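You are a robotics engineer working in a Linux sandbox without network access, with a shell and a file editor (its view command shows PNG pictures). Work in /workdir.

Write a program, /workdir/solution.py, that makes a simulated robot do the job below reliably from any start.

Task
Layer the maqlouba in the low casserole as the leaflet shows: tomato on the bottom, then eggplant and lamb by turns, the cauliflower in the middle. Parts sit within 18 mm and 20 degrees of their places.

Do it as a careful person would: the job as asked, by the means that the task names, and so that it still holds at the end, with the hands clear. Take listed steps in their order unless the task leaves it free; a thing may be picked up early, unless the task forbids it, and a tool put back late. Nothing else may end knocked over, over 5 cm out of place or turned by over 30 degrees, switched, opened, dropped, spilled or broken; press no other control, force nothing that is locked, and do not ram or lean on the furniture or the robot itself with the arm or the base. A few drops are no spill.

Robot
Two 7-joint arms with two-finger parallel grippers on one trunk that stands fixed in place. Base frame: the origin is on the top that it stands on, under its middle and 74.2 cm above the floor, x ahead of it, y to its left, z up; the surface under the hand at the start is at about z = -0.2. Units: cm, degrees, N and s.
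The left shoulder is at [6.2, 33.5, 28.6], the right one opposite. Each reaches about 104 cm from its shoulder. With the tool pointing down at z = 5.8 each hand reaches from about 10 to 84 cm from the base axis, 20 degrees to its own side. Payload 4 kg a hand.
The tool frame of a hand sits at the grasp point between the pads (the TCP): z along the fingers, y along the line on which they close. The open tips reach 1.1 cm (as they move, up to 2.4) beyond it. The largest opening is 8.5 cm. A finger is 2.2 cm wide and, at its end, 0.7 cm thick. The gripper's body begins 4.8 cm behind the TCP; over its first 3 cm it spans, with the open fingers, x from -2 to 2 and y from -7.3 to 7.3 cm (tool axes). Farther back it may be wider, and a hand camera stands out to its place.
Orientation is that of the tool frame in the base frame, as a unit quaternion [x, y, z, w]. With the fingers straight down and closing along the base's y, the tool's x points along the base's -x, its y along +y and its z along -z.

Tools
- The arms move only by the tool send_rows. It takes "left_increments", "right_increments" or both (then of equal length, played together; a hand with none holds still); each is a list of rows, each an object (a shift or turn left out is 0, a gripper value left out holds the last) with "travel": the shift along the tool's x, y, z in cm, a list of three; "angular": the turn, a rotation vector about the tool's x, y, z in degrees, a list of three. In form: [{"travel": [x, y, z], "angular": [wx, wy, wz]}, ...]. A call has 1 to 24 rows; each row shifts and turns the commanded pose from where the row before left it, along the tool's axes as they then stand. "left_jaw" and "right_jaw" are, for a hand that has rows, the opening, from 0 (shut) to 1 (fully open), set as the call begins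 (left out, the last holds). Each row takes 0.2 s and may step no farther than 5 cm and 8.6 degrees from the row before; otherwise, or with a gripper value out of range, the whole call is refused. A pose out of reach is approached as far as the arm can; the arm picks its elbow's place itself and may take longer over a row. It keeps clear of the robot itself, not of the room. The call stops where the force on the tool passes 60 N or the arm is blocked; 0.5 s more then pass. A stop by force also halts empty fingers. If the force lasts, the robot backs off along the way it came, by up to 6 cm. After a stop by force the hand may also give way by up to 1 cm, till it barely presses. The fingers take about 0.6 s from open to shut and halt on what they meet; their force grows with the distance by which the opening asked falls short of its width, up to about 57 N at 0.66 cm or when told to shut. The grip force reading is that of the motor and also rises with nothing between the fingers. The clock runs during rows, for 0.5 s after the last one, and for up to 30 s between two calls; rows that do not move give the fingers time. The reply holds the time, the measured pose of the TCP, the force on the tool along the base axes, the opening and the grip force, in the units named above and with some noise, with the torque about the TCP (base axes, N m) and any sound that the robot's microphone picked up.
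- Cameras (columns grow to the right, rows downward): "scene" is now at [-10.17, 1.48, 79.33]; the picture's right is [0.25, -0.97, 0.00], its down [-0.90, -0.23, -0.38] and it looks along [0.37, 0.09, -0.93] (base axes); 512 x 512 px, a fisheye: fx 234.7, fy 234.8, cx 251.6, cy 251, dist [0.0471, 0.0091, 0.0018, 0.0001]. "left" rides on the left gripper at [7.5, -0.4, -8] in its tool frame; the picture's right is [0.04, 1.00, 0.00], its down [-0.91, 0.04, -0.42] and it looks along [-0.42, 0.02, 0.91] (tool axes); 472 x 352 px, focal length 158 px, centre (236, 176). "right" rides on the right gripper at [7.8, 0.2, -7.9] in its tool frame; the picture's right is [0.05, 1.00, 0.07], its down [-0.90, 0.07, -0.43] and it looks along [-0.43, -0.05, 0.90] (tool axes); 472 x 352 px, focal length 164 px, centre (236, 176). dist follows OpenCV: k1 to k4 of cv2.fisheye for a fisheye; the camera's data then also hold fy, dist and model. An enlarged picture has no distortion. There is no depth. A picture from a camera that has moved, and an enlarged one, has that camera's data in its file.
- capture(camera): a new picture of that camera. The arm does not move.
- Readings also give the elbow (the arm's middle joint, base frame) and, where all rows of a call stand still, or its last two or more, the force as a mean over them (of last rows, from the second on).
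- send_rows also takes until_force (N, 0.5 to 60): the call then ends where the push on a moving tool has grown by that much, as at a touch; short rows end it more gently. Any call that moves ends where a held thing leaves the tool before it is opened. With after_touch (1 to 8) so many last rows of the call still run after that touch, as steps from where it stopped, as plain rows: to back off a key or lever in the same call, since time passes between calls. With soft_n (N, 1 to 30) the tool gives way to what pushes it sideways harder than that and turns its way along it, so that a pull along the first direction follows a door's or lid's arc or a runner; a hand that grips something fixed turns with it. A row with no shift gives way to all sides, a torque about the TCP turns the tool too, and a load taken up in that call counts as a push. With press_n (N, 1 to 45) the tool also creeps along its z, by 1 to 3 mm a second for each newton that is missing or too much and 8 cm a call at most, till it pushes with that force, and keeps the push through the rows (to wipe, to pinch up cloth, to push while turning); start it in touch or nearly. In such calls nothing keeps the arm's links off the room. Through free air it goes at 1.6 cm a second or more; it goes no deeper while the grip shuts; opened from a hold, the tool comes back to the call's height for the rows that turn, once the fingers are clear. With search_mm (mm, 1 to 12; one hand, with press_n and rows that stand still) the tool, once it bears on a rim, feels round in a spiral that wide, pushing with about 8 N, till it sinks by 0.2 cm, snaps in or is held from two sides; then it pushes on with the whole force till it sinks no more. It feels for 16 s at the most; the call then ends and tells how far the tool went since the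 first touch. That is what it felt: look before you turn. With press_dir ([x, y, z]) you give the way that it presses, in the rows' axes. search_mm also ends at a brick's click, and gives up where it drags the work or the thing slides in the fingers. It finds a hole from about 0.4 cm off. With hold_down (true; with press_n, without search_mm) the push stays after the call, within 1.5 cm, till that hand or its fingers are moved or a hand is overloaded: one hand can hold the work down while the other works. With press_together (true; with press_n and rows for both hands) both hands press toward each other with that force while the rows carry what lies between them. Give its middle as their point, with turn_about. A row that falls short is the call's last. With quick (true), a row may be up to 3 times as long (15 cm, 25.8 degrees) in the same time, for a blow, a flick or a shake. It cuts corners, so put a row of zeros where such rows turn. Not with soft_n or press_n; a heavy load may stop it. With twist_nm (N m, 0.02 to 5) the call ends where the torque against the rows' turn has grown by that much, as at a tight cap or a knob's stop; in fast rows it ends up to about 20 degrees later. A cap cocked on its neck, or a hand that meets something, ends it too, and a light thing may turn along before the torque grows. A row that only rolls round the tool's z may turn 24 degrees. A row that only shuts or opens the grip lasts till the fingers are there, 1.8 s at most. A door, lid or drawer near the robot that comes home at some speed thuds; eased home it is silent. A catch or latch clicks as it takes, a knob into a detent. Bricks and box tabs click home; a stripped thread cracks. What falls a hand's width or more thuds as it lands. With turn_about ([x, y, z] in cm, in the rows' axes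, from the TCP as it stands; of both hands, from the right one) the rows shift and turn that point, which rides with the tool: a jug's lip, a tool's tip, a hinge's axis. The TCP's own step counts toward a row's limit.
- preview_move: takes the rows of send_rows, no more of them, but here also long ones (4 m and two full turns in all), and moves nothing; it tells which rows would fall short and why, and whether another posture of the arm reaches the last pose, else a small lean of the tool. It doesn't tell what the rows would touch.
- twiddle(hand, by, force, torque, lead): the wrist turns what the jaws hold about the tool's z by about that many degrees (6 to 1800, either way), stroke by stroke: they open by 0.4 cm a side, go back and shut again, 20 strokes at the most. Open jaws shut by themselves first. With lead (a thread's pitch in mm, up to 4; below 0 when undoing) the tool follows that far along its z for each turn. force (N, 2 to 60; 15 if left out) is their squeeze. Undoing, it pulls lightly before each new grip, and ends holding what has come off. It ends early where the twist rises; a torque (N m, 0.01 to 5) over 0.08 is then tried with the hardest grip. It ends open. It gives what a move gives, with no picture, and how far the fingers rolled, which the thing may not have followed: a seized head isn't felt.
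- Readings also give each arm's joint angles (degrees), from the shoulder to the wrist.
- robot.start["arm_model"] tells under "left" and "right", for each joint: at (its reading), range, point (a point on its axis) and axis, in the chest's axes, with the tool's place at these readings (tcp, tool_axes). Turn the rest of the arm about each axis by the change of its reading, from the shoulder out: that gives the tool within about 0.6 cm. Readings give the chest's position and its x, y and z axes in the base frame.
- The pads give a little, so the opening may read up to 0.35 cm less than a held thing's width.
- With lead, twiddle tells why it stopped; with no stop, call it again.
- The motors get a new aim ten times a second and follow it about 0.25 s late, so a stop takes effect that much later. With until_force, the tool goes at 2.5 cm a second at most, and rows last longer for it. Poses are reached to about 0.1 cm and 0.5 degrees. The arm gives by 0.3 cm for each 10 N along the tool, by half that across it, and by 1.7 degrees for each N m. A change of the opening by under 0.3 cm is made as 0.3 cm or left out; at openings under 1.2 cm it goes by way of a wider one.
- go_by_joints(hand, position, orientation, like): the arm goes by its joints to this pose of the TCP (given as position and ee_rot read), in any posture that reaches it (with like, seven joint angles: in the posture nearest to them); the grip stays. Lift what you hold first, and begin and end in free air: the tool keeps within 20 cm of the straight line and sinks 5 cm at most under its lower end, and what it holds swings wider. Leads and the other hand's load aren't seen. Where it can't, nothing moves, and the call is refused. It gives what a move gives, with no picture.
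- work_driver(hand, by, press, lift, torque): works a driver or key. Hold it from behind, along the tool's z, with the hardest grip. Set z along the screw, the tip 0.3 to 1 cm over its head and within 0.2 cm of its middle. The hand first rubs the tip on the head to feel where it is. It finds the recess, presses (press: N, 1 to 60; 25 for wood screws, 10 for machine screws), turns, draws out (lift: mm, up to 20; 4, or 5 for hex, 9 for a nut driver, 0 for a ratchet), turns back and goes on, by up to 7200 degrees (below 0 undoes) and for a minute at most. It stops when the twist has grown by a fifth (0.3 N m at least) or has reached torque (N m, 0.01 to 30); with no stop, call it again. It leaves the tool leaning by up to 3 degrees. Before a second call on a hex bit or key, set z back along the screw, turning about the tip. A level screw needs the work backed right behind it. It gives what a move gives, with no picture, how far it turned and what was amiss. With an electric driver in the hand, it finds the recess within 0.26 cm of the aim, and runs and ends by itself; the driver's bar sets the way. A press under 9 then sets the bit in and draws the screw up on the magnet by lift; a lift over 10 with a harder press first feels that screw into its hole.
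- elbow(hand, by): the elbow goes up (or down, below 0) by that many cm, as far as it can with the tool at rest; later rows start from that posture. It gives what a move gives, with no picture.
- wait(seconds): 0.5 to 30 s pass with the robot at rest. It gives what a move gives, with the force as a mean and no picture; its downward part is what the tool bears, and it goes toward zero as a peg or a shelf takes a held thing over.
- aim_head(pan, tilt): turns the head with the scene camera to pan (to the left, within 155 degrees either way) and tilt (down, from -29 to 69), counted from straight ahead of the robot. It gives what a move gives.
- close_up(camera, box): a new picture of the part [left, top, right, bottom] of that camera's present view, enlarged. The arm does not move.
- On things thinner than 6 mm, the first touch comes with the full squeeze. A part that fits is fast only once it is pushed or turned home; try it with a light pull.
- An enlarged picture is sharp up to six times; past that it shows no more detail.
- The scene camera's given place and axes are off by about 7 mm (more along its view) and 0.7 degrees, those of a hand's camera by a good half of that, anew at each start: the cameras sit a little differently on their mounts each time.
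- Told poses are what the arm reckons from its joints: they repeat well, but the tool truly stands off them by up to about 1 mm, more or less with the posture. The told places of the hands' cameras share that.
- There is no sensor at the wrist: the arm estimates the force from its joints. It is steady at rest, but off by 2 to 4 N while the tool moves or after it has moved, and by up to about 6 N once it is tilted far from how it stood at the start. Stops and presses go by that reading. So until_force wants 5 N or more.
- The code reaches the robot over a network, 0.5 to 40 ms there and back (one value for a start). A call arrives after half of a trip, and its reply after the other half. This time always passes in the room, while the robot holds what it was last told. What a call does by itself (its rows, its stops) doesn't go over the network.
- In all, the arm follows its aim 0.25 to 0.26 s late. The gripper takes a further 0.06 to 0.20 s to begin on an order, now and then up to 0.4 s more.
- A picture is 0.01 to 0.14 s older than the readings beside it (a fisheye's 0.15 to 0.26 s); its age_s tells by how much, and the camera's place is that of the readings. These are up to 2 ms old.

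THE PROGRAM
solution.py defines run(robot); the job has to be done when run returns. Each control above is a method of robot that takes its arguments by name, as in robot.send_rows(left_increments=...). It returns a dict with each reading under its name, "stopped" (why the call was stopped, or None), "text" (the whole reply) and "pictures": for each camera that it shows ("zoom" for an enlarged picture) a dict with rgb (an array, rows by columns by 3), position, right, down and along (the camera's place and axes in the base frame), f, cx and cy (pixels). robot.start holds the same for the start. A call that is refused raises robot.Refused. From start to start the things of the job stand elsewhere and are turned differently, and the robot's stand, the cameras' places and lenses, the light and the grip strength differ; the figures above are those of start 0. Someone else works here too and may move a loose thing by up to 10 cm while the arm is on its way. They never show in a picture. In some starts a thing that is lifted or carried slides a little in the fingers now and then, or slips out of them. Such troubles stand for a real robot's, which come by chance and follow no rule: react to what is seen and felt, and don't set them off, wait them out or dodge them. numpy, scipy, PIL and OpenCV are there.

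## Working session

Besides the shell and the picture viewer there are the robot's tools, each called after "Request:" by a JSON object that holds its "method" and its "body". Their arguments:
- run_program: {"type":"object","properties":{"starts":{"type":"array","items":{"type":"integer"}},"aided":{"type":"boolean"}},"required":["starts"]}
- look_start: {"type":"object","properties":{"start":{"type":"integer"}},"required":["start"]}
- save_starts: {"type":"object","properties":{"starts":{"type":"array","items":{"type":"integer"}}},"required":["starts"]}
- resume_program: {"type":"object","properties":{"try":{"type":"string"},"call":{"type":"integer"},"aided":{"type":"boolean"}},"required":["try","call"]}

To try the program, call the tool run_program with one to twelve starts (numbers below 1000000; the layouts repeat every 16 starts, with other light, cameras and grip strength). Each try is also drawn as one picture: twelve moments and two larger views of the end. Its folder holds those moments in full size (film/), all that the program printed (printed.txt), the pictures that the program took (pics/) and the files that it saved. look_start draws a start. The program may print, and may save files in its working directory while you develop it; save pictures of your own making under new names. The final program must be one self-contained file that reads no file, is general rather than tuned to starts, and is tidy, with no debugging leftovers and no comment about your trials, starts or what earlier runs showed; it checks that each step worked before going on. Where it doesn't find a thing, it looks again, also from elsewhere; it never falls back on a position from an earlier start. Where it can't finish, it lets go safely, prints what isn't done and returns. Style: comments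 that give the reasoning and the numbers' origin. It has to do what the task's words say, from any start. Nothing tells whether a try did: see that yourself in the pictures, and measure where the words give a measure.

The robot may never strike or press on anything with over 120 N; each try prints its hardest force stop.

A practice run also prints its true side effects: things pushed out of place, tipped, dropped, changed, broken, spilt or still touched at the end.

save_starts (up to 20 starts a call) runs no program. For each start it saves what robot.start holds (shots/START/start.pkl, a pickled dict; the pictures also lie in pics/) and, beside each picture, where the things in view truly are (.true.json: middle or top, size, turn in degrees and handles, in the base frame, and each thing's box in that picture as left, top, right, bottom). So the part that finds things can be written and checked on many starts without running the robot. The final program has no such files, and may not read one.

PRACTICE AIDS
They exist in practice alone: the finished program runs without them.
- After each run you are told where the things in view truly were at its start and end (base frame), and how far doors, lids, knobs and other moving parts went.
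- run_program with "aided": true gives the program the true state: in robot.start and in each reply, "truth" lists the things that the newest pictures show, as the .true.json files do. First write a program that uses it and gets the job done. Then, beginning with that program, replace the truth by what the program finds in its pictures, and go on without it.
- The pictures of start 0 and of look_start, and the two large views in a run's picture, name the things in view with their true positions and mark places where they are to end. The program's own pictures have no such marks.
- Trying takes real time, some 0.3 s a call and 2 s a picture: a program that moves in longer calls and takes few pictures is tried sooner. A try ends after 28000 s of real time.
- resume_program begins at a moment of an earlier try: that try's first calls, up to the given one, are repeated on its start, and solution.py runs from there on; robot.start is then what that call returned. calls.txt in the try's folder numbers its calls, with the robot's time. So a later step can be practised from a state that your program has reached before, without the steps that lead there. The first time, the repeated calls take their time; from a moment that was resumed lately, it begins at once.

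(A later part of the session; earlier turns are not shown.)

```bash
cd /workdir; cat > montage.py <<'E'
import sys,cv2,numpy as np
def montage(files,cols,out,scale=1.0,crop=None):
    ims=[]
    for f in files:
        im=cv2.imread(f) if isinstance(f,str) else f
        if crop: im=im[crop[1]:crop[3],crop[0]:crop[2]]
        if scale!=1: im=cv2.resize(im,None,fx=scale,fy=scale,interpolation=cv2.INTER_CUBIC if scale>1 else cv2.INTER_AREA)
        ims.append(im)
    h=max(i.shape[0] for i in ims); w=max(i.shape[1] for i in ims)
    rows=(len(ims)+cols-1)//cols
    M=np.zeros((rows*h,cols*w,3),np.uint8)
    for k,i in enumerate(ims):
        M[k//cols*h:k//cols*h+i.shape[0],k%cols*w:k%cols*w+i.shape[1]]=i
    cv2.imwrite(out,M)
if __name__=='__main__':
    montage(sys.argv[4:],int(sys.argv[2]),sys.argv[1],float(sys.argv[3]))
E
mkdir -p v; python3 -c "
from montage import *
montage([f'shots/{i}/pics/000_scene.png' for i in range(0,8)],3,'v/a.png',1.6,(50,80,470,350))
montage([f'shots/{i}/pics/000_scene.png' for i in range(8,16)],3,'v/b.png',1.6,(50,80,470,350))
import json,pickle
for i in range(16):
    d=pickle.load(open(f'shots/{i}/start.pkl','rb'))
    print('--',i,d['left_position'],d['right_position'],d['left_ee_rot'],d['head pan, tilt'],d['pictures']['scene']['position'],d['pictures']['scene']['f'],d['pictures']['left']['f'],d['pictures']['scene'].get('model'))
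    for t in json.load(open(f'shots/{i}/pics/000_scene.true.json'))['things']:
        print('  ',t['name'],t['centre'],t['size'],t['yaw'],t['tilt'],t['foot_top_z'],{k:v for k,v in t.items() if k not in ('name','centre','size','yaw','tilt','foot_top_z','box')} or '')
"
```

```text
-- 0 [45.2, 8.37, 25.17] [45.32, -29.99, 25.23] [0.0, 1.0, 0.0, 0.0] [14.3, 67.9] [-10.17   1.48  79.33] 234.7 157.9 fisheye
   low casserole [34.5, -5.5, 4.0] [24.7, 31.7, 8.4] -87.0 0 [-0.2, 8.2] 
   tomato slice [59.4, -31.8, 0.4] [5.5, 5.5, 1.2] -49.0 0 [-0.2, 1.0] 
   tomato slice [21.8, -42.0, 1.5] [5.5, 5.5, 1.2] 49.0 0 [0.9, 2.1] 
   tomato slice [40.8, -44.1, 1.5] [5.5, 5.5, 1.2] -97.0 0 [0.9, 2.1] 
   tomato slice [10.0, 2.0, 0.4] [5.5, 5.5, 1.2] -76.0 0 [-0.2, 1.0] 
   tomato slice [28.9, -27.7, 1.5] [5.5, 5.5, 1.2] 124.0 0 [0.9, 2.1] 
   tomato slice [41.2, -32.0, 1.5] [5.5, 5.5, 1.2] 76.0 0 [0.9, 2.1] 
   tomato slice [20.5, -28.2, 1.5] [5.5, 5.5, 1.2] -12.0 0 [0.9, 2.1] 
   eggplant slice [16.3, 30.4, 0.5] [5.9, 5.9, 1.5] 168.0 0 [-0.2, 1.3] 
   lamb chunk [18.8, 15.4, 2.6] [4.9, 3.9, 3.2] -10.0 0 [1.0, 4.2] 
   eggplant slice [34.3, 21.8, 1.8] [5.9, 5.9, 1.5] -114.0 0 [1.0, 2.6] 
   lamb chunk [24.5, 17.6, 2.6] [4.9, 3.9, 3.2] -149.0 0 [1.0, 4.2] 
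   eggplant slice [43.8, 31.8, 1.7] [5.9, 5.9, 1.5] -156.0 25 [-0.5, 4.0] 
   lamb chunk [29.2, 34.1, 1.4] [4.9, 3.9, 3.2] -47.0 0 [-0.2, 3.0] 
   cauliflower floret [41.8, 14.8, 2.7] [4.3, 4.3, 3.3] 30.0 0 [1.0, 4.4] 
   leaflet [61.4, -4.2, 13.0] [42.0, 19.3, 26.5] -87.0 0 [-0.2, 26.3] 
-- 1 [37.39, -4.51, 34.24] [44.45, -60.74, 26.69] [0.0, 1.0, 0.0, 0.0] [-17.9, 45.7] [-7.77 -2.66 82.21] 246.2 137.5 fisheye
   low casserole [39.2, -27.9, 3.5] [24.1, 31.0, 8.2] -91.0 0 [-0.6, 7.6] 
   tomato slice [30.4, -45.2, 1.2] [5.4, 5.4, 1.2] -149.0 0 [0.6, 1.8] 
   tomato slice [15.1, -48.6, 0.0] [5.4, 5.4, 1.2] 174.0 0 [-0.6, 0.6] 
   tomato slice [28.7, -76.0, 0.0] [5.4, 5.4, 1.2] 11.0 0 [-0.6, 0.6] 
   tomato slice [43.9, -62.9, 1.2] [5.4, 5.4, 1.2] 41.0 0 [0.6, 1.8] 
   tomato slice [32.0, -61.3, 1.2] [5.4, 5.4, 1.2] -97.0 0 [0.6, 1.8] 
   tomato slice [24.1, -5.6, 1.2] [5.4, 5.4, 1.2] -102.0 0 [0.6, 1.8] 
   tomato slice [51.8, -59.5, 1.2] [5.4, 5.4, 1.2] 25.0 0 [0.6, 1.8] 
   eggplant slice [50.2, -47.3, 1.4] [5.8, 5.8, 1.5] 56.0 0 [0.6, 2.1] 
   lamb chunk [17.5, -9.7, 1.0] [4.8, 3.8, 3.1] -80.0 0 [-0.6, 2.5] 
   eggplant slice [52.0, 7.2, 0.2] [5.8, 5.8, 1.5] 44.0 0 [-0.6, 0.9] 
   lamb chunk [32.3, -3.8, 2.2] [4.8, 3.8, 3.1] 52.0 0 [0.6, 3.7] 
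   eggplant slice [47.4, -11.0, 1.3] [5.8, 5.8, 1.5] 172.0 0 [0.6, 2.1] 
   lamb chunk [28.4, 4.6, 2.2] [4.8, 3.8, 3.1] 162.0 0 [0.6, 3.7] 
   cauliflower floret [42.2, 13.3, 1.0] [4.2, 4.2, 3.2] 69.0 0 [-0.6, 2.6] 
   white cutting board [40.9, -55.5, 0.0] [27.5, 29.1, 1.2] -82.0 0 [-0.6, 0.6] 
-- 2 [36.78, 7.8, 33.98] [52.59, -37.37, 28.45] [0.001, 1.0, 0.0, 0.0] [3.6, 63.4] [-9.39  0.42 79.82] 234.2 155.6 fisheye
   low casserole [34.9, -9.9, 3.8] [23.6, 30.4, 8.1] -103.0 0 [-0.2, 7.9] 
   tomato slice [13.2, -20.8, 0.4] [5.3, 5.3, 1.2] -75.0 0 [-0.2, 1.0] 
   tomato slice [9.6, -43.5, 0.4] [5.3, 5.3, 1.2] -140.0 0 [-0.2, 1.0] 
   tomato slice [27.6, -42.3, 1.7] [5.3, 5.3, 1.2] 45.0 0 [1.1, 2.2] 
   tomato slice [30.7, -33.9, 1.7] [5.3, 5.3, 1.2] -177.0 0 [1.1, 2.2] 
   tomato slice [33.9, -52.7, 1.7] [5.3, 5.3, 1.2] -113.0 0 [1.1, 2.2] 
   tomato slice [43.5, -31.3, 1.7] [5.3, 5.3, 1.2] 173.0 0 [1.1, 2.2] 
   tomato slice [46.6, -48.5, 1.7] [5.3, 5.3, 1.2] 113.0 0 [1.1, 2.2] 
   eggplant slice [18.3, 20.6, 1.3] [5.7, 5.7, 1.5] -105.0 16 [-0.4, 3.0] 
   lamb chunk [22.9, 29.4, 1.3] [4.7, 3.7, 3.0] 117.0 0 [-0.2, 2.8] 
   eggplant slice [34.6, 27.9, 1.2] [5.7, 5.7, 1.5] 80.0 14 [-0.3, 2.7] 
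   lamb chunk [38.8, 13.6, 2.5] [4.7, 3.7, 3.0] -174.0 0 [1.0, 4.0] 
   eggplant slice [55.0, 21.3, 0.5] [5.7, 5.7, 1.5] 93.0 0 [-0.2, 1.3] 
   lamb chunk [43.3, 25.5, 2.5] [4.7, 3.7, 3.0] 168.0 0 [1.0, 4.0] 
   cauliflower floret [25.0, 10.5, 2.6] [4.1, 4.1, 3.2] -70.0 0 [1.0, 4.2] 
   white cutting board [35.0, -42.7, 0.4] [23.9, 25.4, 1.3] -93.0 0 [-0.2, 1.1] 
-- 3 [36.41, 9.55, 34.87] [48.22, -25.04, 32.29] [0.0, 1.0, 0.0, 0.001] [-36.6, 66.7] [-11.03  -3.68  79.46] 221.5 134.2 fisheye
   low casserole [36.1, -4.3, 3.3] [24.5, 31.5, 8.4] -85.0 0 [-0.9, 7.5] 
   tomato slice [30.0, -31.3, 0.8] [5.5, 5.5, 1.2] -176.0 0 [0.2, 1.5] 
   tomato slice [15.6, -17.5, -0.3] [5.5, 5.5, 1.2] -151.0 0 [-0.9, 0.3] 
   tomato slice [45.2, -41.1, 0.8] [5.5, 5.5, 1.2] 158.0 0 [0.2, 1.5] 
   tomato slice [37.7, -25.4, 0.8] [5.5, 5.5, 1.2] -134.0 0 [0.2, 1.5] 
   tomato slice [23.7, -53.9, -0.3] [5.5, 5.5, 1.2] 178.0 0 [-0.9, 0.3] 
   tomato slice [47.6, -29.1, 0.8] [5.5, 5.5, 1.2] 64.0 0 [0.2, 1.5] 
   tomato slice [34.3, -39.4, 0.8] [5.5, 5.5, 1.2] 31.0 0 [0.2, 1.5] 
   eggplant slice [18.3, 19.8, 1.1] [5.9, 5.9, 1.5] -176.0 0 [0.3, 1.9] 
   lamb chunk [35.7, 18.0, 1.9] [4.8, 3.9, 3.2] 61.0 0 [0.3, 3.5] 
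   eggplant slice [26.4, 33.0, -0.1] [5.9, 5.9, 1.5] 82.0 0 [-0.9, 0.6] 
   lamb chunk [47.8, 30.7, 0.7] [4.8, 3.9, 3.2] -166.0 0 [-0.9, 2.3] 
   eggplant slice [40.4, 30.1, 1.1] [5.9, 5.9, 1.5] -129.0 0 [0.3, 1.9] 
   lamb chunk [29.2, 22.9, 1.9] [4.8, 3.9, 3.2] 10.0 0 [0.3, 3.5] 
   cauliflower floret [29.5, 13.5, 2.0] [4.3, 4.3, 3.3] 61.0 0 [0.3, 3.6] 
   leaflet [64.1, -7.9, 12.4] [42.0, 19.3, 26.5] -84.0 0 [-0.9, 25.6] 
-- 4 [45.14, -8.5, 26.42] [40.98, -60.44, 27.99] [0.0, 1.0, 0.0, 0.0] [-5.8, 62.1] [-9.24 -0.69 79.97] 237.8 153.6 fisheye
   low casserole [29.4, -16.6, 3.6] [25.0, 32.2, 8.5] -95.0 0 [-0.7, 7.9] 
   tomato slice [29.9, 12.6, 1.2] [5.6, 5.6, 1.3] -36.0 0 [0.5, 1.8] 
   tomato slice [6.1, -43.8, 0.0] [5.6, 5.6, 1.3] -111.0 0 [-0.7, 0.6] 
   tomato slice [21.5, -60.0, 0.0] [5.6, 5.6, 1.3] 100.0 0 [-0.7, 0.6] 
   tomato slice [30.6, -53.7, 1.1] [5.6, 5.6, 1.3] -25.0 0 [0.5, 1.8] 
   tomato slice [37.8, -36.0, 1.1] [5.6, 5.6, 1.3] 154.0 0 [0.5, 1.8] 
   tomato slice [41.4, -50.5, 0.6] [5.6, 5.6, 1.3] -160.0 15 [-0.9, 2.2] 
   eggplant slice [11.6, 19.6, 0.1] [6.0, 6.0, 1.6] -125.0 0 [-0.7, 0.9] 
   lamb chunk [9.8, 8.1, 0.9] [4.9, 4.0, 3.2] 133.0 0 [-0.7, 2.6] 
   eggplant slice [20.3, -33.9, 1.3] [6.0, 6.0, 1.6] 24.0 0 [0.5, 2.1] 
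   lamb chunk [23.0, 6.5, 2.2] [4.9, 4.0, 3.2] 37.0 0 [0.5, 3.8] 
   eggplant slice [25.5, 24.2, 0.1] [6.0, 6.0, 1.6] -164.0 0 [-0.7, 0.9] 
   lamb chunk [36.3, 2.8, 2.2] [4.9, 4.0, 3.2] -26.0 0 [0.5, 3.8] 
   cauliflower floret [40.2, 18.4, 2.2] [4.4, 4.4, 3.4] -153.0 0 [0.5, 3.9] 
   leaflet [56.8, -16.2, 12.6] [42.0, 19.3, 26.5] -91.0 0 [-0.7, 25.9] 
   white cutting board [27.8, -43.8, -0.1] [23.6, 25.0, 1.2] -99.0 0 [-0.7, 0.5] 
-- 5 [42.59, 17.37, 35.27] [42.34, -17.86, 34.42] [0.0, 1.0, 0.0, -0.001] [-2.5, 59.5] [-8.86 -0.31 80.29] 235.3 133.8 fisheye
   low casserole [34.6, -5.0, 3.8] [24.7, 31.9, 8.5] -94.0 0 [-0.4, 8.1] 
   tomato slice [26.2, 28.6, 1.4] [5.5, 5.5, 1.2] -148.0 0 [0.8, 2.0] 
   tomato slice [20.1, -34.7, 1.4] [5.5, 5.5, 1.2] -147.0 0 [0.8, 2.1] 
   tomato slice [11.3, -23.0, 0.2] [5.5, 5.5, 1.2] 35.0 0 [-0.4, 0.8] 
   tomato slice [27.0, -37.6, 1.4] [5.5, 5.5, 1.2] -76.0 0 [0.8, 2.1] 
   tomato slice [45.8, -34.3, 1.0] [5.5, 5.5, 1.2] 119.0 17 [-0.7, 2.7] 
   tomato slice [27.8, -46.6, 1.4] [5.5, 5.5, 1.2] 21.0 0 [0.8, 2.1] 
   eggplant slice [36.6, 26.6, 1.5] [5.9, 5.9, 1.5] -72.0 0 [0.8, 2.3] 
   lamb chunk [44.4, 17.9, 2.4] [4.9, 3.9, 3.2] 58.0 0 [0.8, 4.0] 
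   eggplant slice [34.5, -26.4, 1.6] [5.9, 5.9, 1.5] 92.0 0 [0.8, 2.4] 
   lamb chunk [14.5, 6.8, 1.2] [4.9, 3.9, 3.2] 15.0 0 [-0.4, 2.8] 
   eggplant slice [38.5, 34.3, 0.4] [5.9, 5.9, 1.5] 118.0 0 [-0.4, 1.1] 
   lamb chunk [51.5, 31.5, 1.4] [4.9, 3.9, 3.2] -34.0 80 [-0.9, 3.7] 
   cauliflower floret [37.8, 13.4, 2.4] [4.4, 4.3, 3.3] -13.0 0 [0.8, 4.1] 
   leaflet [61.3, -8.3, 12.9] [42.0, 19.3, 26.5] -96.0 0 [-0.4, 26.1] 
   small serving board [36.1, 20.2, 0.2] [19.7, 27.6, 1.2] -95.0 0 [-0.4, 0.8] 
-- 6 [44.2, 12.57, 34.25] [53.38, -29.59, 25.83] [0.0, 1.0, 0.0, 0.0] [-18.9, 65.8] [-10.04  -2.04  79.55] 255.1 150.4 fisheye
   low casserole [32.2, 2.9, 3.4] [24.3, 31.3, 8.3] -72.0 0 [-0.7, 7.6] 
   tomato slice [30.7, -16.4, 1.1] [5.4, 5.4, 1.2] 134.0 0 [0.5, 1.7] 
   tomato slice [14.4, -24.9, -0.1] [5.4, 5.4, 1.2] 114.0 0 [-0.7, 0.5] 
   tomato slice [31.3, -44.7, -0.1] [5.4, 5.4, 1.2] 68.0 0 [-0.7, 0.5] 
   tomato slice [57.3, -31.9, -0.1] [5.4, 5.4, 1.2] 84.0 0 [-0.7, 0.5] 
   tomato slice [36.2, -28.1, 1.1] [5.4, 5.4, 1.2] 127.0 0 [0.5, 1.7] 
   tomato slice [41.3, -20.0, 1.1] [5.4, 5.4, 1.2] -123.0 0 [0.5, 1.7] 
   tomato slice [44.7, -30.4, 1.1] [5.4, 5.4, 1.2] -56.0 0 [0.5, 1.7] 
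   eggplant slice [21.5, 30.3, 1.3] [5.8, 5.8, 1.5] 97.0 0 [0.5, 2.1] 
   lamb chunk [14.4, 26.6, 0.8] [4.8, 3.8, 3.1] 54.0 0 [-0.7, 2.4] 
   eggplant slice [26.0, 20.8, 1.3] [5.8, 5.8, 1.5] -83.0 0 [0.5, 2.1] 
   lamb chunk [39.1, 40.7, 0.8] [4.8, 3.8, 3.1] -59.0 0 [-0.7, 2.4] 
   eggplant slice [33.6, 24.7, 1.3] [5.8, 5.8, 1.5] 96.0 0 [0.5, 2.1] 
   lamb chunk [43.6, 19.1, 2.1] [4.8, 3.8, 3.1] -127.0 0 [0.5, 3.7] 
   cauliflower floret [28.6, 39.6, 0.9] [4.3, 4.2, 3.3] -87.0 0 [-0.7, 2.5] 
   white cutting board [36.7, -25.4, -0.1] [24.1, 25.6, 1.2] -87.0 0 [-0.7, 0.5] 
-- 7 [37.55, -2.22, 25.68] [44.05, -42.11, 31.64] [0.0, 1.0, 0.0, 0.0] [7.1, 62.7] [-9.33  0.84 79.91] 247.9 132.6 fisheye
   low casserole [30.4, -10.1, 3.5] [25.2, 32.5, 8.6] -75.0 0 [-0.8, 7.8] 
   tomato slice [18.7, -32.1, 0.6] [5.6, 5.6, 1.3] -91.0 18 [-0.9, 2.2] 
   tomato slice [15.7, 19.4, 1.1] [5.6, 5.6, 1.3] -133.0 0 [0.4, 1.7] 
   tomato slice [4.4, -48.7, -0.2] [5.6, 5.6, 1.3] -44.0 0 [-0.8, 0.4] 
   tomato slice [26.3, -41.1, 1.0] [5.6, 5.6, 1.3] 100.0 0 [0.4, 1.7] 
   tomato slice [28.5, -60.8, -0.2] [5.6, 5.6, 1.3] -93.0 0 [-0.8, 0.4] 
   tomato slice [54.1, -41.8, -0.2] [5.6, 5.6, 1.3] -116.0 0 [-0.8, 0.4] 
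   tomato slice [42.4, -50.4, 1.0] [5.6, 5.6, 1.3] -23.0 0 [0.4, 1.7] 
   eggplant slice [7.0, 21.5, -0.1] [6.1, 6.1, 1.6] -42.0 0 [-0.8, 0.7] 
   lamb chunk [41.6, 22.6, 0.8] [5.0, 4.0, 3.3] 101.0 0 [-0.8, 2.4] 
   eggplant slice [43.7, -39.0, 1.2] [6.1, 6.1, 1.6] 180.0 0 [0.4, 2.0] 
   lamb chunk [15.3, 9.3, 2.1] [5.0, 4.0, 3.3] -49.0 0 [0.4, 3.7] 
   eggplant slice [38.9, 10.6, 1.2] [6.1, 6.1, 1.6] -19.0 0 [0.4, 2.0] 
   lamb chunk [28.3, 23.5, 2.1] [5.0, 4.0, 3.3] -41.0 0 [0.4, 3.7] 
   cauliflower floret [8.8, 6.6, 0.8] [4.4, 4.4, 3.4] 52.0 0 [-0.8, 2.5] 
   leaflet [58.2, -8.6, 12.4] [42.0, 19.3, 26.5] -83.0 0 [-0.8, 25.7] 
-- 8 [45.08, 9.04, 29.82] [49.01, -23.55, 28.88] [0.0, 1.0, 0.0, 0.0] [9.2, 51.1] [-7.99  1.3  81.41] 229.3 150.2 fisheye
   low casserole [36.0, -3.7, 3.7] [24.6, 31.6, 8.4] -96.0 0 [-0.5, 7.9] 
   tomato slice [39.1, -31.8, 1.3] [5.5, 5.5, 1.2] 78.0 0 [0.6, 1.9] 
   tomato slice [13.8, -18.5, 0.1] [5.5, 5.5, 1.2] 143.0 0 [-0.5, 0.7] 
   tomato slice [50.7, -32.4, 1.3] [5.5, 5.5, 1.2] -14.0 0 [0.6, 1.9] 
   tomato slice [37.8, -53.6, 0.1] [5.5, 5.5, 1.2] -25.0 0 [-0.5, 0.7] 
   tomato slice [43.7, -38.8, 1.3] [5.5, 5.5, 1.2] 69.0 0 [0.6, 1.9] 
   tomato slice [16.8, -40.8, 0.1] [5.5, 5.5, 1.2] 122.0 0 [-0.5, 0.7] 
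   tomato slice [48.6, -45.2, 1.3] [5.5, 5.5, 1.2] -141.0 0 [0.6, 1.9] 
   eggplant slice [43.1, 23.9, 1.5] [5.9, 5.9, 1.5] -40.0 0 [0.8, 2.3] 
   lamb chunk [17.0, 22.8, 1.2] [4.9, 3.9, 3.2] 0.0 3 [-0.6, 2.9] 
   eggplant slice [15.4, 15.0, 0.3] [5.9, 5.9, 1.5] 74.0 0 [-0.5, 1.0] 
   lamb chunk [29.7, 33.2, 1.1] [4.9, 3.9, 3.2] -158.0 0 [-0.5, 2.7] 
   eggplant slice [40.0, 33.6, 0.3] [5.9, 5.9, 1.5] 123.0 0 [-0.5, 1.0] 
   lamb chunk [50.7, 21.6, 1.1] [4.9, 3.9, 3.2] 36.0 0 [-0.5, 2.7] 
   cauliflower floret [24.0, 15.1, 2.4] [4.3, 4.3, 3.3] 49.0 0 [0.8, 4.1] 
   white cutting board [42.3, -34.8, 0.1] [24.6, 26.1, 1.2] -83.0 0 [-0.5, 0.6] 
-- 9 [53.78, -7.75, 28.56] [45.26, -60.1, 27.13] [0.0, 1.0, 0.0, 0.0] [-7.8, 46.6] [-7.52 -1.16 82.06] 247.9 165.1 fisheye
   low casserole [29.0, -21.2, 3.4] [25.0, 32.2, 8.5] -89.0 0 [-0.9, 7.7] 
   tomato slice [0.5, -43.2, -0.2] [5.6, 5.6, 1.2] -73.0 0 [-0.9, 0.4] 
   tomato slice [16.5, -39.7, 0.9] [5.6, 5.6, 1.2] -123.0 0 [0.3, 1.6] 
   tomato slice [37.2, -53.1, 0.9] [5.6, 5.6, 1.2] 133.0 0 [0.3, 1.6] 
   tomato slice [30.8, -47.1, 0.9] [5.6, 5.6, 1.2] 114.0 0 [0.3, 1.6] 
   tomato slice [34.0, -62.5, 0.9] [5.6, 5.6, 1.2] 29.0 0 [0.3, 1.6] 
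   tomato slice [39.8, -39.6, 0.9] [5.6, 5.6, 1.2] 147.0 0 [0.3, 1.6] 
   tomato slice [45.0, -54.9, 0.9] [5.6, 5.6, 1.2] -91.0 0 [0.3, 1.6] 
   eggplant slice [9.5, 8.1, 0.5] [6.0, 6.0, 1.6] -111.0 11 [-1.0, 2.0] 
   lamb chunk [29.9, 17.1, 0.8] [4.9, 4.0, 3.2] -95.0 0 [-0.9, 2.4] 
   eggplant slice [11.6, -2.0, 0.8] [6.0, 6.0, 1.6] -57.0 17 [-1.2, 2.7] 
   lamb chunk [14.7, 17.4, 0.8] [4.9, 4.0, 3.2] 92.0 0 [-0.9, 2.4] 
   eggplant slice [37.1, 15.0, 0.7] [6.0, 6.0, 1.6] -63.0 16 [-1.1, 2.5] 
   lamb chunk [27.2, -0.1, 1.9] [4.9, 4.0, 3.2] -168.0 0 [0.3, 3.5] 
   cauliflower floret [8.3, -10.9, 0.8] [4.4, 4.4, 3.4] 117.0 0 [-0.9, 2.5] 
   leaflet [56.0, -20.7, 12.4] [42.0, 19.3, 26.5] -89.0 0 [-0.9, 25.7] 
-- 10 [37.38, -4.25, 26.42] [44.05, -46.41, 31.95] [0.0, 1.0, 0.0, 0.0] [-15.9, 68.8] [-10.34  -1.61  79.24] 249.0 166.4 fisheye
   low casserole [44.8, -22.8, 3.6] [22.2, 28.6, 7.6] -58.0 0 [-0.2, 7.4] 
   tomato slice [35.9, -46.1, 0.4] [5.0, 5.0, 1.1] -22.0 0 [-0.2, 0.9] 
   tomato slice [42.1, -57.1, 0.4] [5.0, 5.0, 1.1] 78.0 0 [-0.2, 0.9] 
   tomato slice [58.7, -69.0, 0.4] [5.0, 5.0, 1.1] -9.0 0 [-0.2, 0.9] 
   tomato slice [79.3, -52.2, 1.2] [5.0, 5.0, 1.1] 77.0 22 [-0.5, 3.0] 
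   tomato slice [61.5, -40.8, 1.6] [5.0, 5.0, 1.1] -126.0 0 [1.0, 2.1] 
   tomato slice [20.3, -2.5, 1.6] [5.0, 5.0, 1.1] -149.0 0 [1.1, 2.2] 
   tomato slice [77.0, -39.4, 1.6] [5.0, 5.0, 1.1] 172.0 0 [1.0, 2.1] 
   eggplant slice [8.6, -12.9, 0.5] [5.3, 5.3, 1.4] -122.0 0 [-0.2, 1.2] 
   lamb chunk [23.0, -19.5, 2.5] [4.4, 3.5, 2.9] 41.0 0 [1.1, 4.0] 
   eggplant slice [70.1, -30.8, 1.7] [5.3, 5.3, 1.4] -80.0 0 [1.0, 2.4] 
   lamb chunk [26.8, -12.7, 2.5] [4.4, 3.5, 2.9] 38.0 0 [1.1, 4.0] 
   eggplant slice [35.3, 11.0, 0.5] [5.3, 5.3, 1.4] 162.0 0 [-0.2, 1.2] 
   lamb chunk [16.2, 3.2, 1.2] [4.4, 3.5, 2.9] -175.0 0 [-0.2, 2.7] 
   cauliflower floret [35.9, 0.6, 2.6] [3.9, 3.9, 3.0] -97.0 0 [1.1, 4.1] 
   small serving board [26.3, -6.1, 0.4] [19.6, 25.3, 1.3] -47.0 0 [-0.2, 1.1] 
-- 11 [45.13, -8.7, 25.49] [16.78, -66.28, 25.89] [0.0, 1.0, 0.0, 0.0] [-42.5, 55.4] [-10.38  -5.15  80.82] 236.8 162.7 fisheye
   low casserole [38.2, -28.3, 3.4] [22.9, 29.5, 7.8] -88.0 0 [-0.6, 7.3] 
   tomato slice [9.2, -43.5, 0.0] [5.1, 5.1, 1.1] 136.0 0 [-0.6, 0.6] 
   tomato slice [48.8, -46.7, 1.2] [5.1, 5.1, 1.1] -94.0 0 [0.6, 1.8] 
   tomato slice [29.4, -78.6, 0.0] [5.1, 5.1, 1.1] 45.0 0 [-0.6, 0.6] 
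   tomato slice [13.7, -55.7, 0.0] [5.1, 5.1, 1.1] 78.0 0 [-0.6, 0.6] 
   tomato slice [45.9, -69.1, 1.2] [5.1, 5.1, 1.1] 74.0 0 [0.6, 1.8] 
   tomato slice [41.5, -56.3, 1.2] [5.1, 5.1, 1.1] -99.0 0 [0.6, 1.8] 
   tomato slice [30.4, -57.6, 1.2] [5.1, 5.1, 1.1] 163.0 0 [0.6, 1.8] 
   eggplant slice [31.4, 10.1, 0.2] [5.5, 5.5, 1.4] -148.0 0 [-0.6, 0.9] 
   lamb chunk [26.8, -2.1, 2.1] [4.5, 3.6, 3.0] 34.0 0 [0.6, 3.6] 
   eggplant slice [51.7, 0.4, 0.2] [5.5, 5.5, 1.4] -82.0 0 [-0.6, 0.9] 
   lamb chunk [17.6, -11.0, 0.9] [4.5, 3.6, 3.0] 162.0 0 [-0.6, 2.4] 
   eggplant slice [47.5, -10.9, 1.4] [5.5, 5.5, 1.4] -64.0 0 [0.6, 2.1] 
   lamb chunk [20.1, 2.0, 0.9] [4.5, 3.6, 3.0] 2.0 0 [-0.6, 2.4] 
   cauliflower floret [43.0, 10.8, 1.0] [4.0, 4.0, 3.1] 160.0 0 [-0.6, 2.5] 
   small serving board [36.2, -3.5, 0.0] [18.8, 25.3, 1.2] -86.0 0 [-0.6, 0.6] 
-- 12 [36.68, 8.37, 35.55] [46.37, -28.42, 33.32] [0.0, 1.0, 0.0, 0.0] [-19.3, 51.8] [-8.42 -2.66 81.31] 251.5 151.7 fisheye
   low casserole [31.9, 0.2, 3.9] [24.3, 31.3, 8.3] -81.0 0 [-0.2, 8.1] 
   tomato slice [56.8, -27.5, 0.4] [5.4, 5.4, 1.2] 54.0 0 [-0.2, 1.0] 
   tomato slice [31.7, -47.3, 0.4] [5.4, 5.4, 1.2] 164.0 0 [-0.2, 1.0] 
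   tomato slice [23.2, -37.1, 1.6] [5.4, 5.4, 1.2] -104.0 0 [1.0, 2.2] 
   tomato slice [28.2, 17.1, 1.6] [5.4, 5.4, 1.2] -148.0 0 [1.0, 2.2] 
   tomato slice [43.0, -41.4, 1.6] [5.4, 5.4, 1.2] -85.0 0 [1.0, 2.2] 
   tomato slice [40.3, -25.1, 1.6] [5.4, 5.4, 1.2] -72.0 0 [1.0, 2.2] 
   tomato slice [21.6, -29.1, 1.3] [5.4, 5.4, 1.2] 15.0 21 [-0.5, 3.1] 
   eggplant slice [55.2, 29.6, 0.5] [5.8, 5.8, 1.5] -168.0 0 [-0.2, 1.3] 
   lamb chunk [24.6, 37.1, 1.3] [4.8, 3.8, 3.1] 1.0 0 [-0.2, 2.9] 
   eggplant slice [35.0, 26.3, 1.8] [5.8, 5.8, 1.5] 150.0 0 [1.0, 2.5] 
   lamb chunk [13.1, 14.5, 1.3] [4.8, 3.8, 3.1] -159.0 0 [-0.2, 2.9] 
   eggplant slice [33.7, -19.3, 1.8] [5.8, 5.8, 1.5] 103.0 0 [1.0, 2.5] 
   lamb chunk [26.3, 29.7, 2.6] [4.8, 3.8, 3.1] 142.0 0 [1.0, 4.2] 
   cauliflower floret [15.3, 32.8, 1.4] [4.3, 4.2, 3.3] -118.0 0 [-0.2, 3.0] 
   white cutting board [35.3, -29.1, 0.4] [24.2, 25.6, 1.3] -93.0 0 [-0.2, 1.0] 
-- 13 [45.36, -7.54, 35.4] [42.11, -57.48, 30.84] [0.001, 1.0, 0.0, 0.0] [-44.8, 68.8] [-11.82  -4.15  79.24] 241.4 148.7 fisheye
   low casserole [32.3, -15.1, 3.1] [23.5, 30.2, 8.0] -79.0 0 [-0.9, 7.2] 
   tomato slice [23.1, -41.7, 1.0] [5.2, 5.2, 1.2] -76.0 0 [0.4, 1.6] 
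   tomato slice [17.5, -59.4, 0.9] [5.2, 5.2, 1.2] 20.0 29 [-1.2, 3.0] 
   tomato slice [32.1, -42.2, 1.0] [5.2, 5.2, 1.2] 34.0 0 [0.4, 1.6] 
   tomato slice [10.1, -23.1, -0.3] [5.2, 5.2, 1.2] 2.0 0 [-0.9, 0.3] 
   tomato slice [40.9, -39.9, 1.0] [5.2, 5.2, 1.2] -85.0 0 [0.4, 1.6] 
   tomato slice [33.2, -52.6, 1.0] [5.2, 5.2, 1.2] 8.0 0 [0.4, 1.6] 
   eggplant slice [16.3, 11.9, -0.1] [5.6, 5.6, 1.5] 157.0 0 [-0.9, 0.6] 
   lamb chunk [35.9, 1.7, 1.9] [4.6, 3.7, 3.0] 107.0 0 [0.4, 3.4] 
   eggplant slice [27.3, 15.3, 1.1] [5.6, 5.6, 1.5] -37.0 0 [0.4, 1.9] 
   lamb chunk [26.6, 4.6, 1.9] [4.6, 3.7, 3.0] -15.0 0 [0.4, 3.4] 
   eggplant slice [38.7, 22.6, -0.1] [5.6, 5.6, 1.5] -83.0 0 [-0.9, 0.6] 
   lamb chunk [11.3, -5.6, 0.7] [4.6, 3.7, 3.0] 88.0 0 [-0.9, 2.2] 
   cauliflower floret [48.2, 14.0, 0.7] [4.1, 4.1, 3.1] -127.0 0 [-0.9, 2.3] 
   leaflet [60.2, -15.4, 12.4] [42.0, 19.3, 26.5] -92.0 0 [-0.9, 25.7] 
   white cutting board [32.6, -48.6, -0.2] [27.0, 28.6, 1.3] -92.0 0 [-0.9, 0.4] 
-- 14 [43.51, 14.92, 27.13] [47.27, -26.95, 26.34] [0.0, 1.0, 0.0, 0.0] [28.5, 56.3] [-9.39  3.59 80.69] 224.2 134.6 fisheye
   low casserole [37.5, 8.4, 4.1] [25.3, 32.6, 8.6] -93.0 0 [-0.2, 8.4] 
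   tomato slice [39.6, 38.3, 1.6] [5.6, 5.6, 1.3] 45.0 0 [1.0, 2.2] 
   tomato slice [14.6, -12.8, 0.4] [5.6, 5.6, 1.3] 79.0 0 [-0.2, 1.0] 
   tomato slice [16.4, -36.7, 0.4] [5.6, 5.6, 1.3] -120.0 0 [-0.2, 1.0] 
   tomato slice [28.0, -14.6, 1.6] [5.6, 5.6, 1.3] -81.0 0 [0.9, 2.2] 
   tomato slice [32.2, -32.1, 1.6] [5.6, 5.6, 1.3] 161.0 0 [0.9, 2.2] 
   tomato slice [44.8, -14.0, 1.6] [5.6, 5.6, 1.3] -72.0 0 [0.9, 2.2] 
   tomato slice [48.8, -27.3, 1.6] [5.6, 5.6, 1.3] 91.0 0 [0.9, 2.2] 
   eggplant slice [49.7, 45.4, 0.6] [6.1, 6.1, 1.6] 81.0 0 [-0.2, 1.4] 
   lamb chunk [19.7, 39.9, 1.4] [5.0, 4.0, 3.3] -118.0 0 [-0.2, 3.1] 
   eggplant slice [18.4, 32.0, 0.6] [6.1, 6.1, 1.6] -15.0 0 [-0.2, 1.4] 
   lamb chunk [56.3, 38.9, 1.4] [5.0, 4.0, 3.3] -85.0 0 [-0.2, 3.1] 
   eggplant slice [39.3, -24.7, 1.7] [6.1, 6.1, 1.6] 104.0 0 [0.9, 2.5] 
   lamb chunk [37.3, 44.8, 1.4] [5.0, 4.0, 3.3] 179.0 0 [-0.2, 3.1] 
   cauliflower floret [27.1, 46.3, 1.5] [4.4, 4.4, 3.4] -3.0 0 [-0.2, 3.2] 
   leaflet [64.7, 7.4, 13.0] [42.0, 19.3, 26.5] -93.0 0 [-0.2, 26.3] 
-- 15 [47.24, 41.18, 32.2] [37.61, -0.11, 30.76] [0.001, 1.0, 0.0, 0.0] [2.0, 46.4] [-7.17  0.32 81.83] 243.8 133.8 fisheye
   low casserole [32.9, 0.8, 3.9] [24.5, 31.5, 8.4] -80.0 0 [-0.2, 8.1] 
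   tomato slice [25.5, -28.1, 1.6] [5.5, 5.5, 1.2] -148.0 0 [1.0, 2.2] 
   tomato slice [16.4, -33.8, 0.4] [5.5, 5.5, 1.2] -95.0 0 [-0.2, 1.0] 
   tomato slice [29.0, 32.9, 1.6] [5.5, 5.5, 1.2] -58.0 0 [1.0, 2.2] 
   tomato slice [6.4, -14.4, 0.4] [5.5, 5.5, 1.2] 129.0 0 [-0.2, 1.0] 
   tomato slice [36.4, -47.0, 0.4] [5.5, 5.5, 1.2] -93.0 0 [-0.2, 1.0] 
   tomato slice [22.4, 29.9, 1.6] [5.5, 5.5, 1.2] 57.0 0 [1.0, 2.2] 
   tomato slice [45.2, -34.5, 1.6] [5.5, 5.5, 1.2] 9.0 0 [1.0, 2.2] 
   eggplant slice [35.9, -22.8, 1.7] [5.9, 5.9, 1.5] -104.0 0 [1.0, 2.5] 
   lamb chunk [30.7, 21.7, 2.6] [4.8, 3.9, 3.2] 4.0 0 [1.0, 4.1] 
   eggplant slice [39.1, 21.0, 1.7] [5.9, 5.9, 1.5] 55.0 0 [1.0, 2.5] 
   lamb chunk [46.9, 20.2, 2.6] [4.8, 3.9, 3.2] -152.0 0 [1.0, 4.1] 
   eggplant slice [45.6, -25.1, 1.7] [5.9, 5.9, 1.5] -124.0 0 [1.0, 2.5] 
   lamb chunk [15.9, 18.4, 1.3] [4.8, 3.9, 3.2] 70.0 0 [-0.2, 2.9] 
   cauliflower floret [51.2, 33.1, 1.4] [4.3, 4.3, 3.3] -71.0 0 [-0.2, 3.0] 
   leaflet [63.1, 1.6, 13.0] [42.0, 19.3, 26.5] -88.0 0 [-0.2, 26.3] 
```

View /workdir/v/a.png

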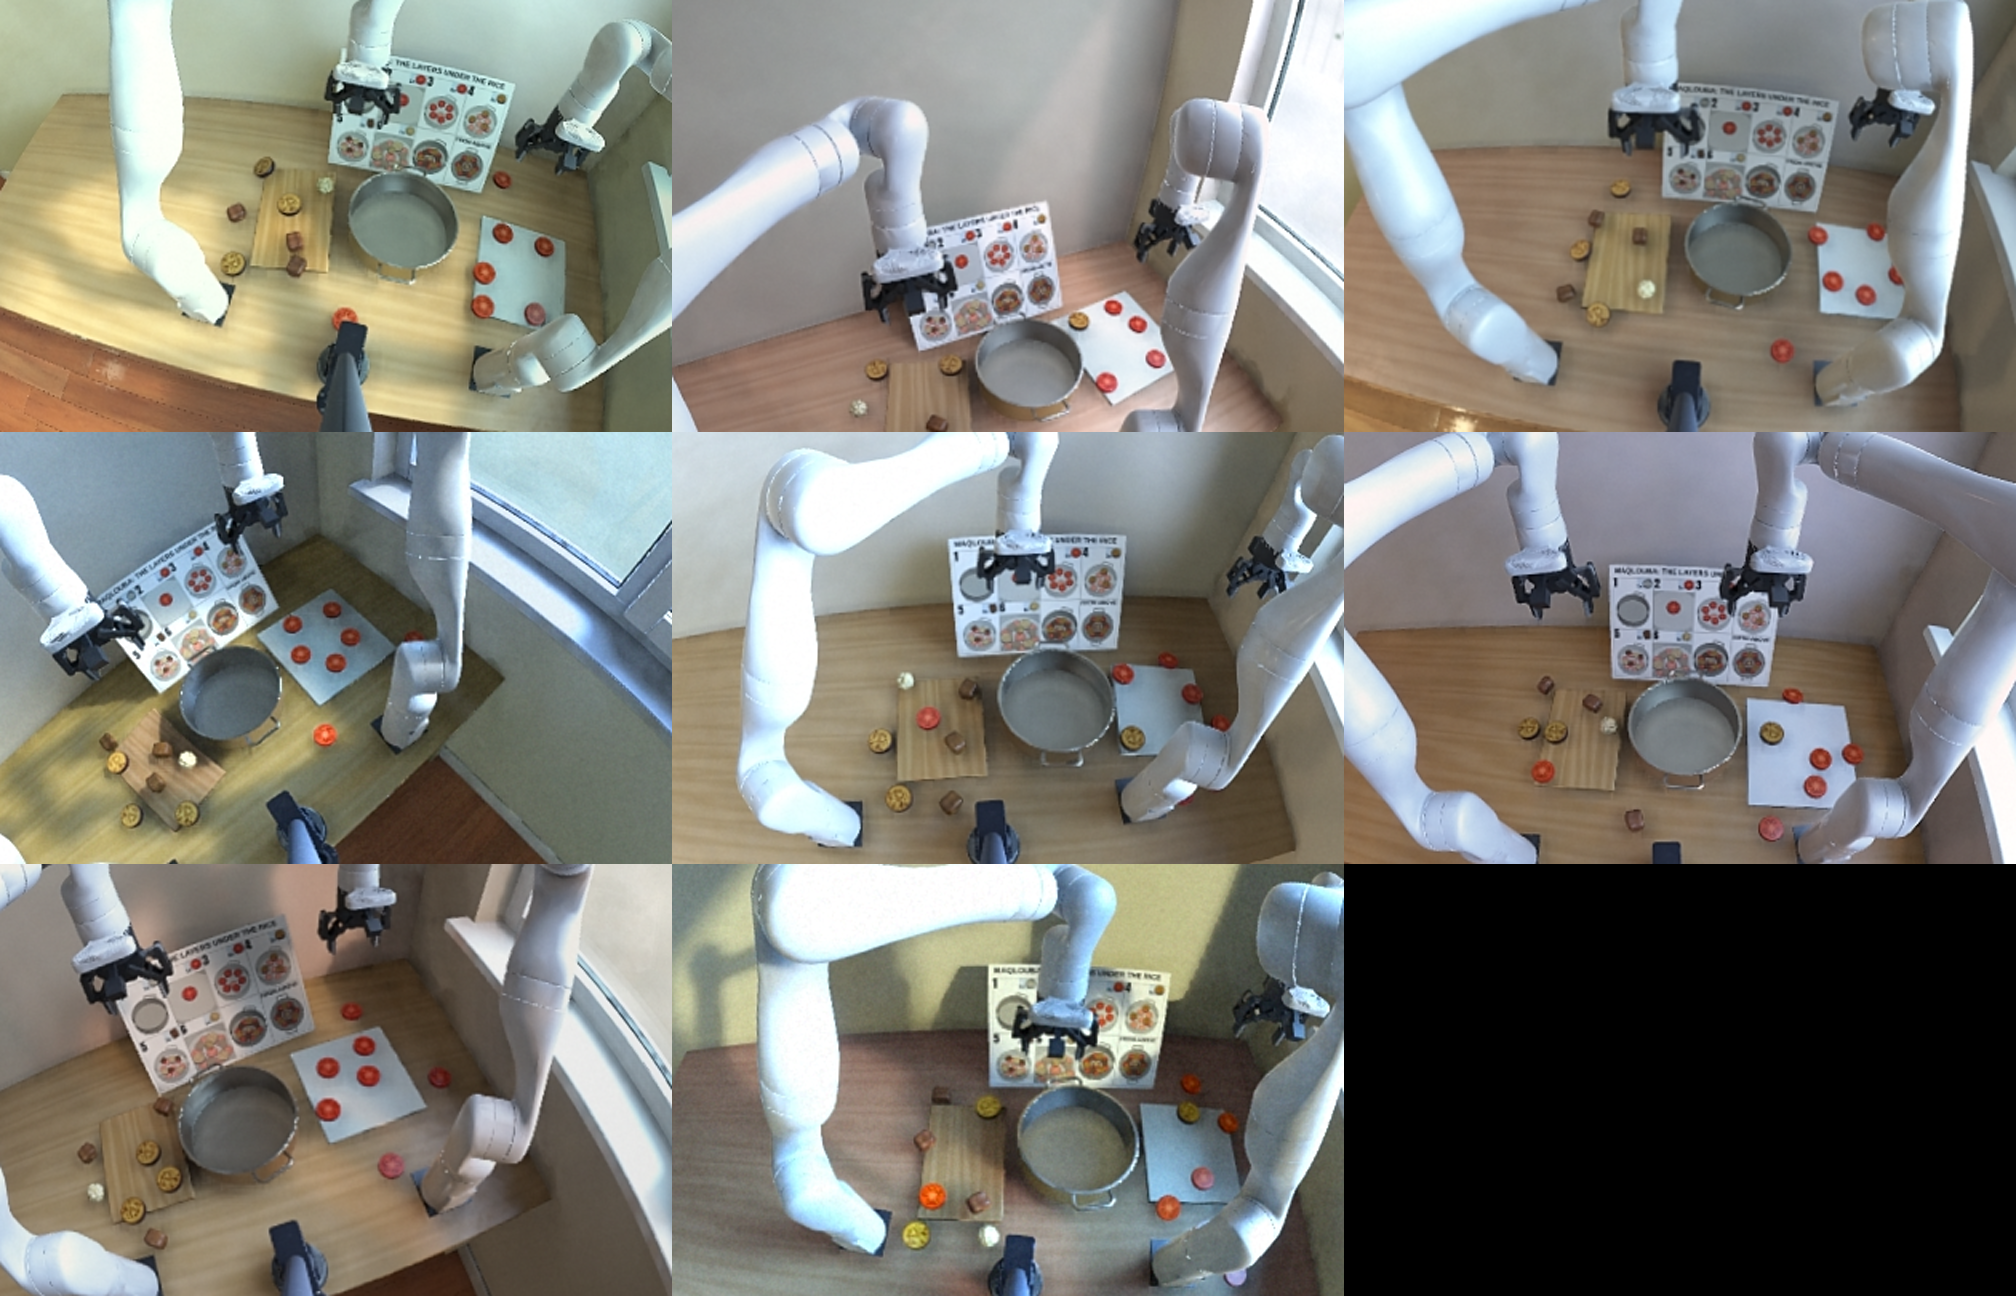

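View /workdir/v/b.png

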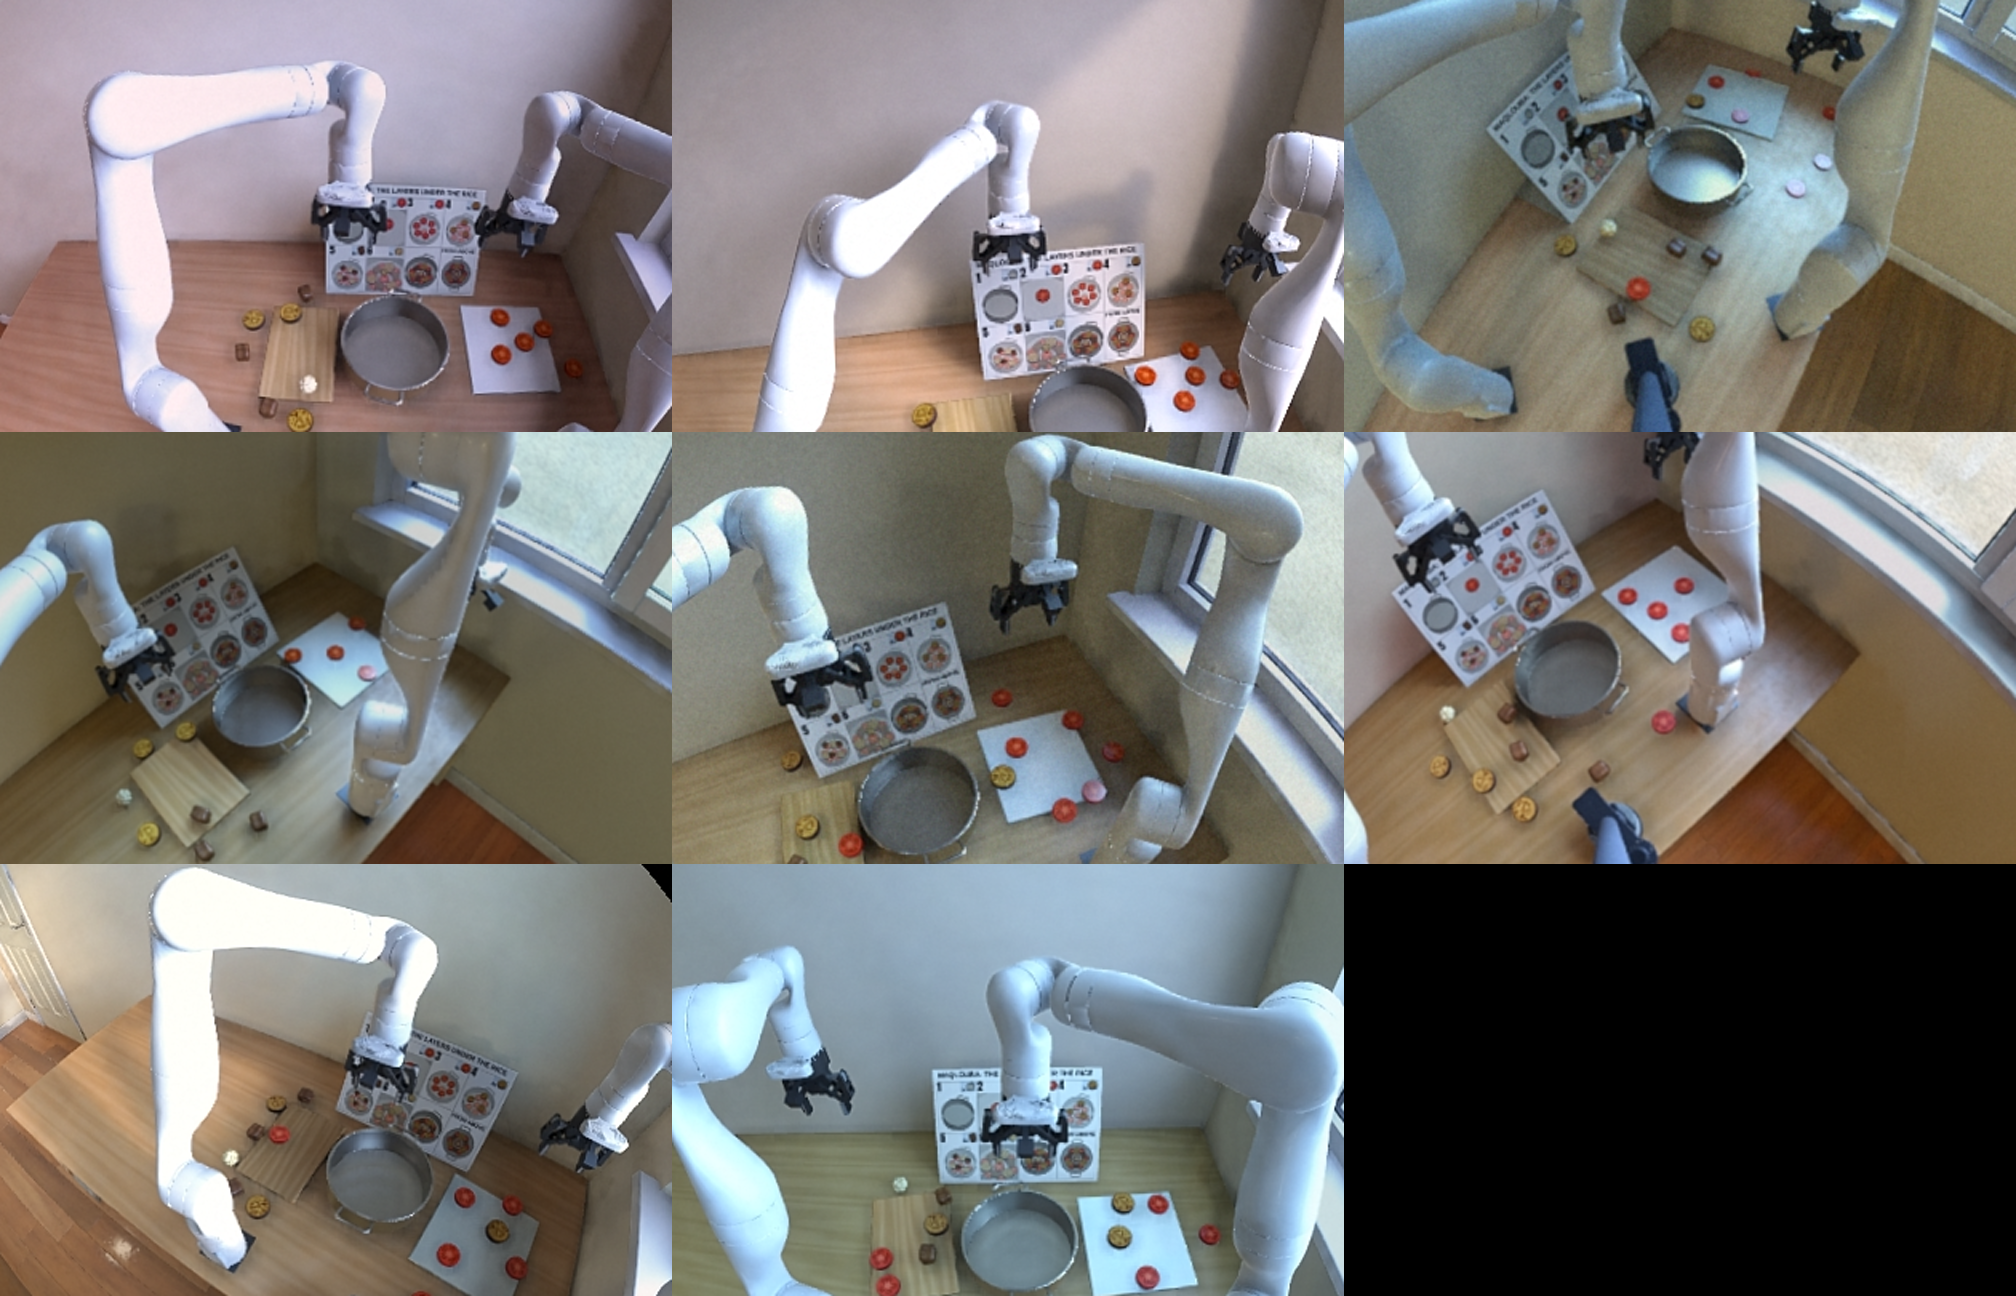

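```bash
cd /workdir; cat > solution.py <<'E'
import numpy as np, cv2, pickle
from scipy.spatial.transform import Rotation as R
def proj(c,P):
    d=np.asarray(P,float)-c['position']; x,y,z=d@c['right'],d@c['down'],d@c['along']
    if c.get('model')=='fisheye':
        r=np.hypot(x,y); t=np.arctan2(r,z); k=c['dist']; td=t*(1+k[0]*t**2+k[1]*t**4+k[2]*t**6+k[3]*t**8)
        return np.array([c['cx']+c['f']*td*x/r,c['cy']+c['fy']*td*y/r])
    return np.array([c['cx']+c['f']*x/z,c['cy']+c['f']*y/z])
def run(robot):
    s=robot.start
    print(s.get('truth'))
    def rows(h,tgt,n):
        p=np.array(s[h+'_position']); Rm=R.from_quat(s[h+'_ee_rot'])
        d=Rm.inv().apply(np.array(tgt)-p)/n
        return [{'travel':d.tolist()}]*n
    r=robot.send_rows(left_increments=rows('left',[35,45,35],16),right_increments=rows('right',[30,-55,35],16))
    print(r['text']); print(r.keys(), r['pictures'].keys())
    r=robot.aim_head(pan=-5,tilt=50)
    print(r['text'], r['pictures'].keys())
    r=robot.capture(camera='scene')
    print(r.get('truth'))
    c=r['pictures']['scene']
    L=[t for t in r['truth']['things'] if t['name']=='leaflet'][0] if isinstance(r['truth'],dict) else [t for t in r['truth'] if t['name']=='leaflet'][0]
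    u,v=proj(c,L['centre'])
    r=robot.close_up(camera='scene',box=[int(u-62),int(v-55),int(u+62),int(v+55)])
    print(r['text'],{k:(v if k!='rgb' else v.shape) for k,v in r['pictures']['zoom'].items()})
    for du in (-28,28):
        for dv in (-20,20):
            r=robot.close_up(camera='scene',box=[int(u+du-30),int(v+dv-25),int(u+du+30),int(v+dv+25)])
            print({k:(v if k!='rgb' else v.shape) for k,v in r['pictures']['zoom'].items()})
E
```

```text
(no output)
```

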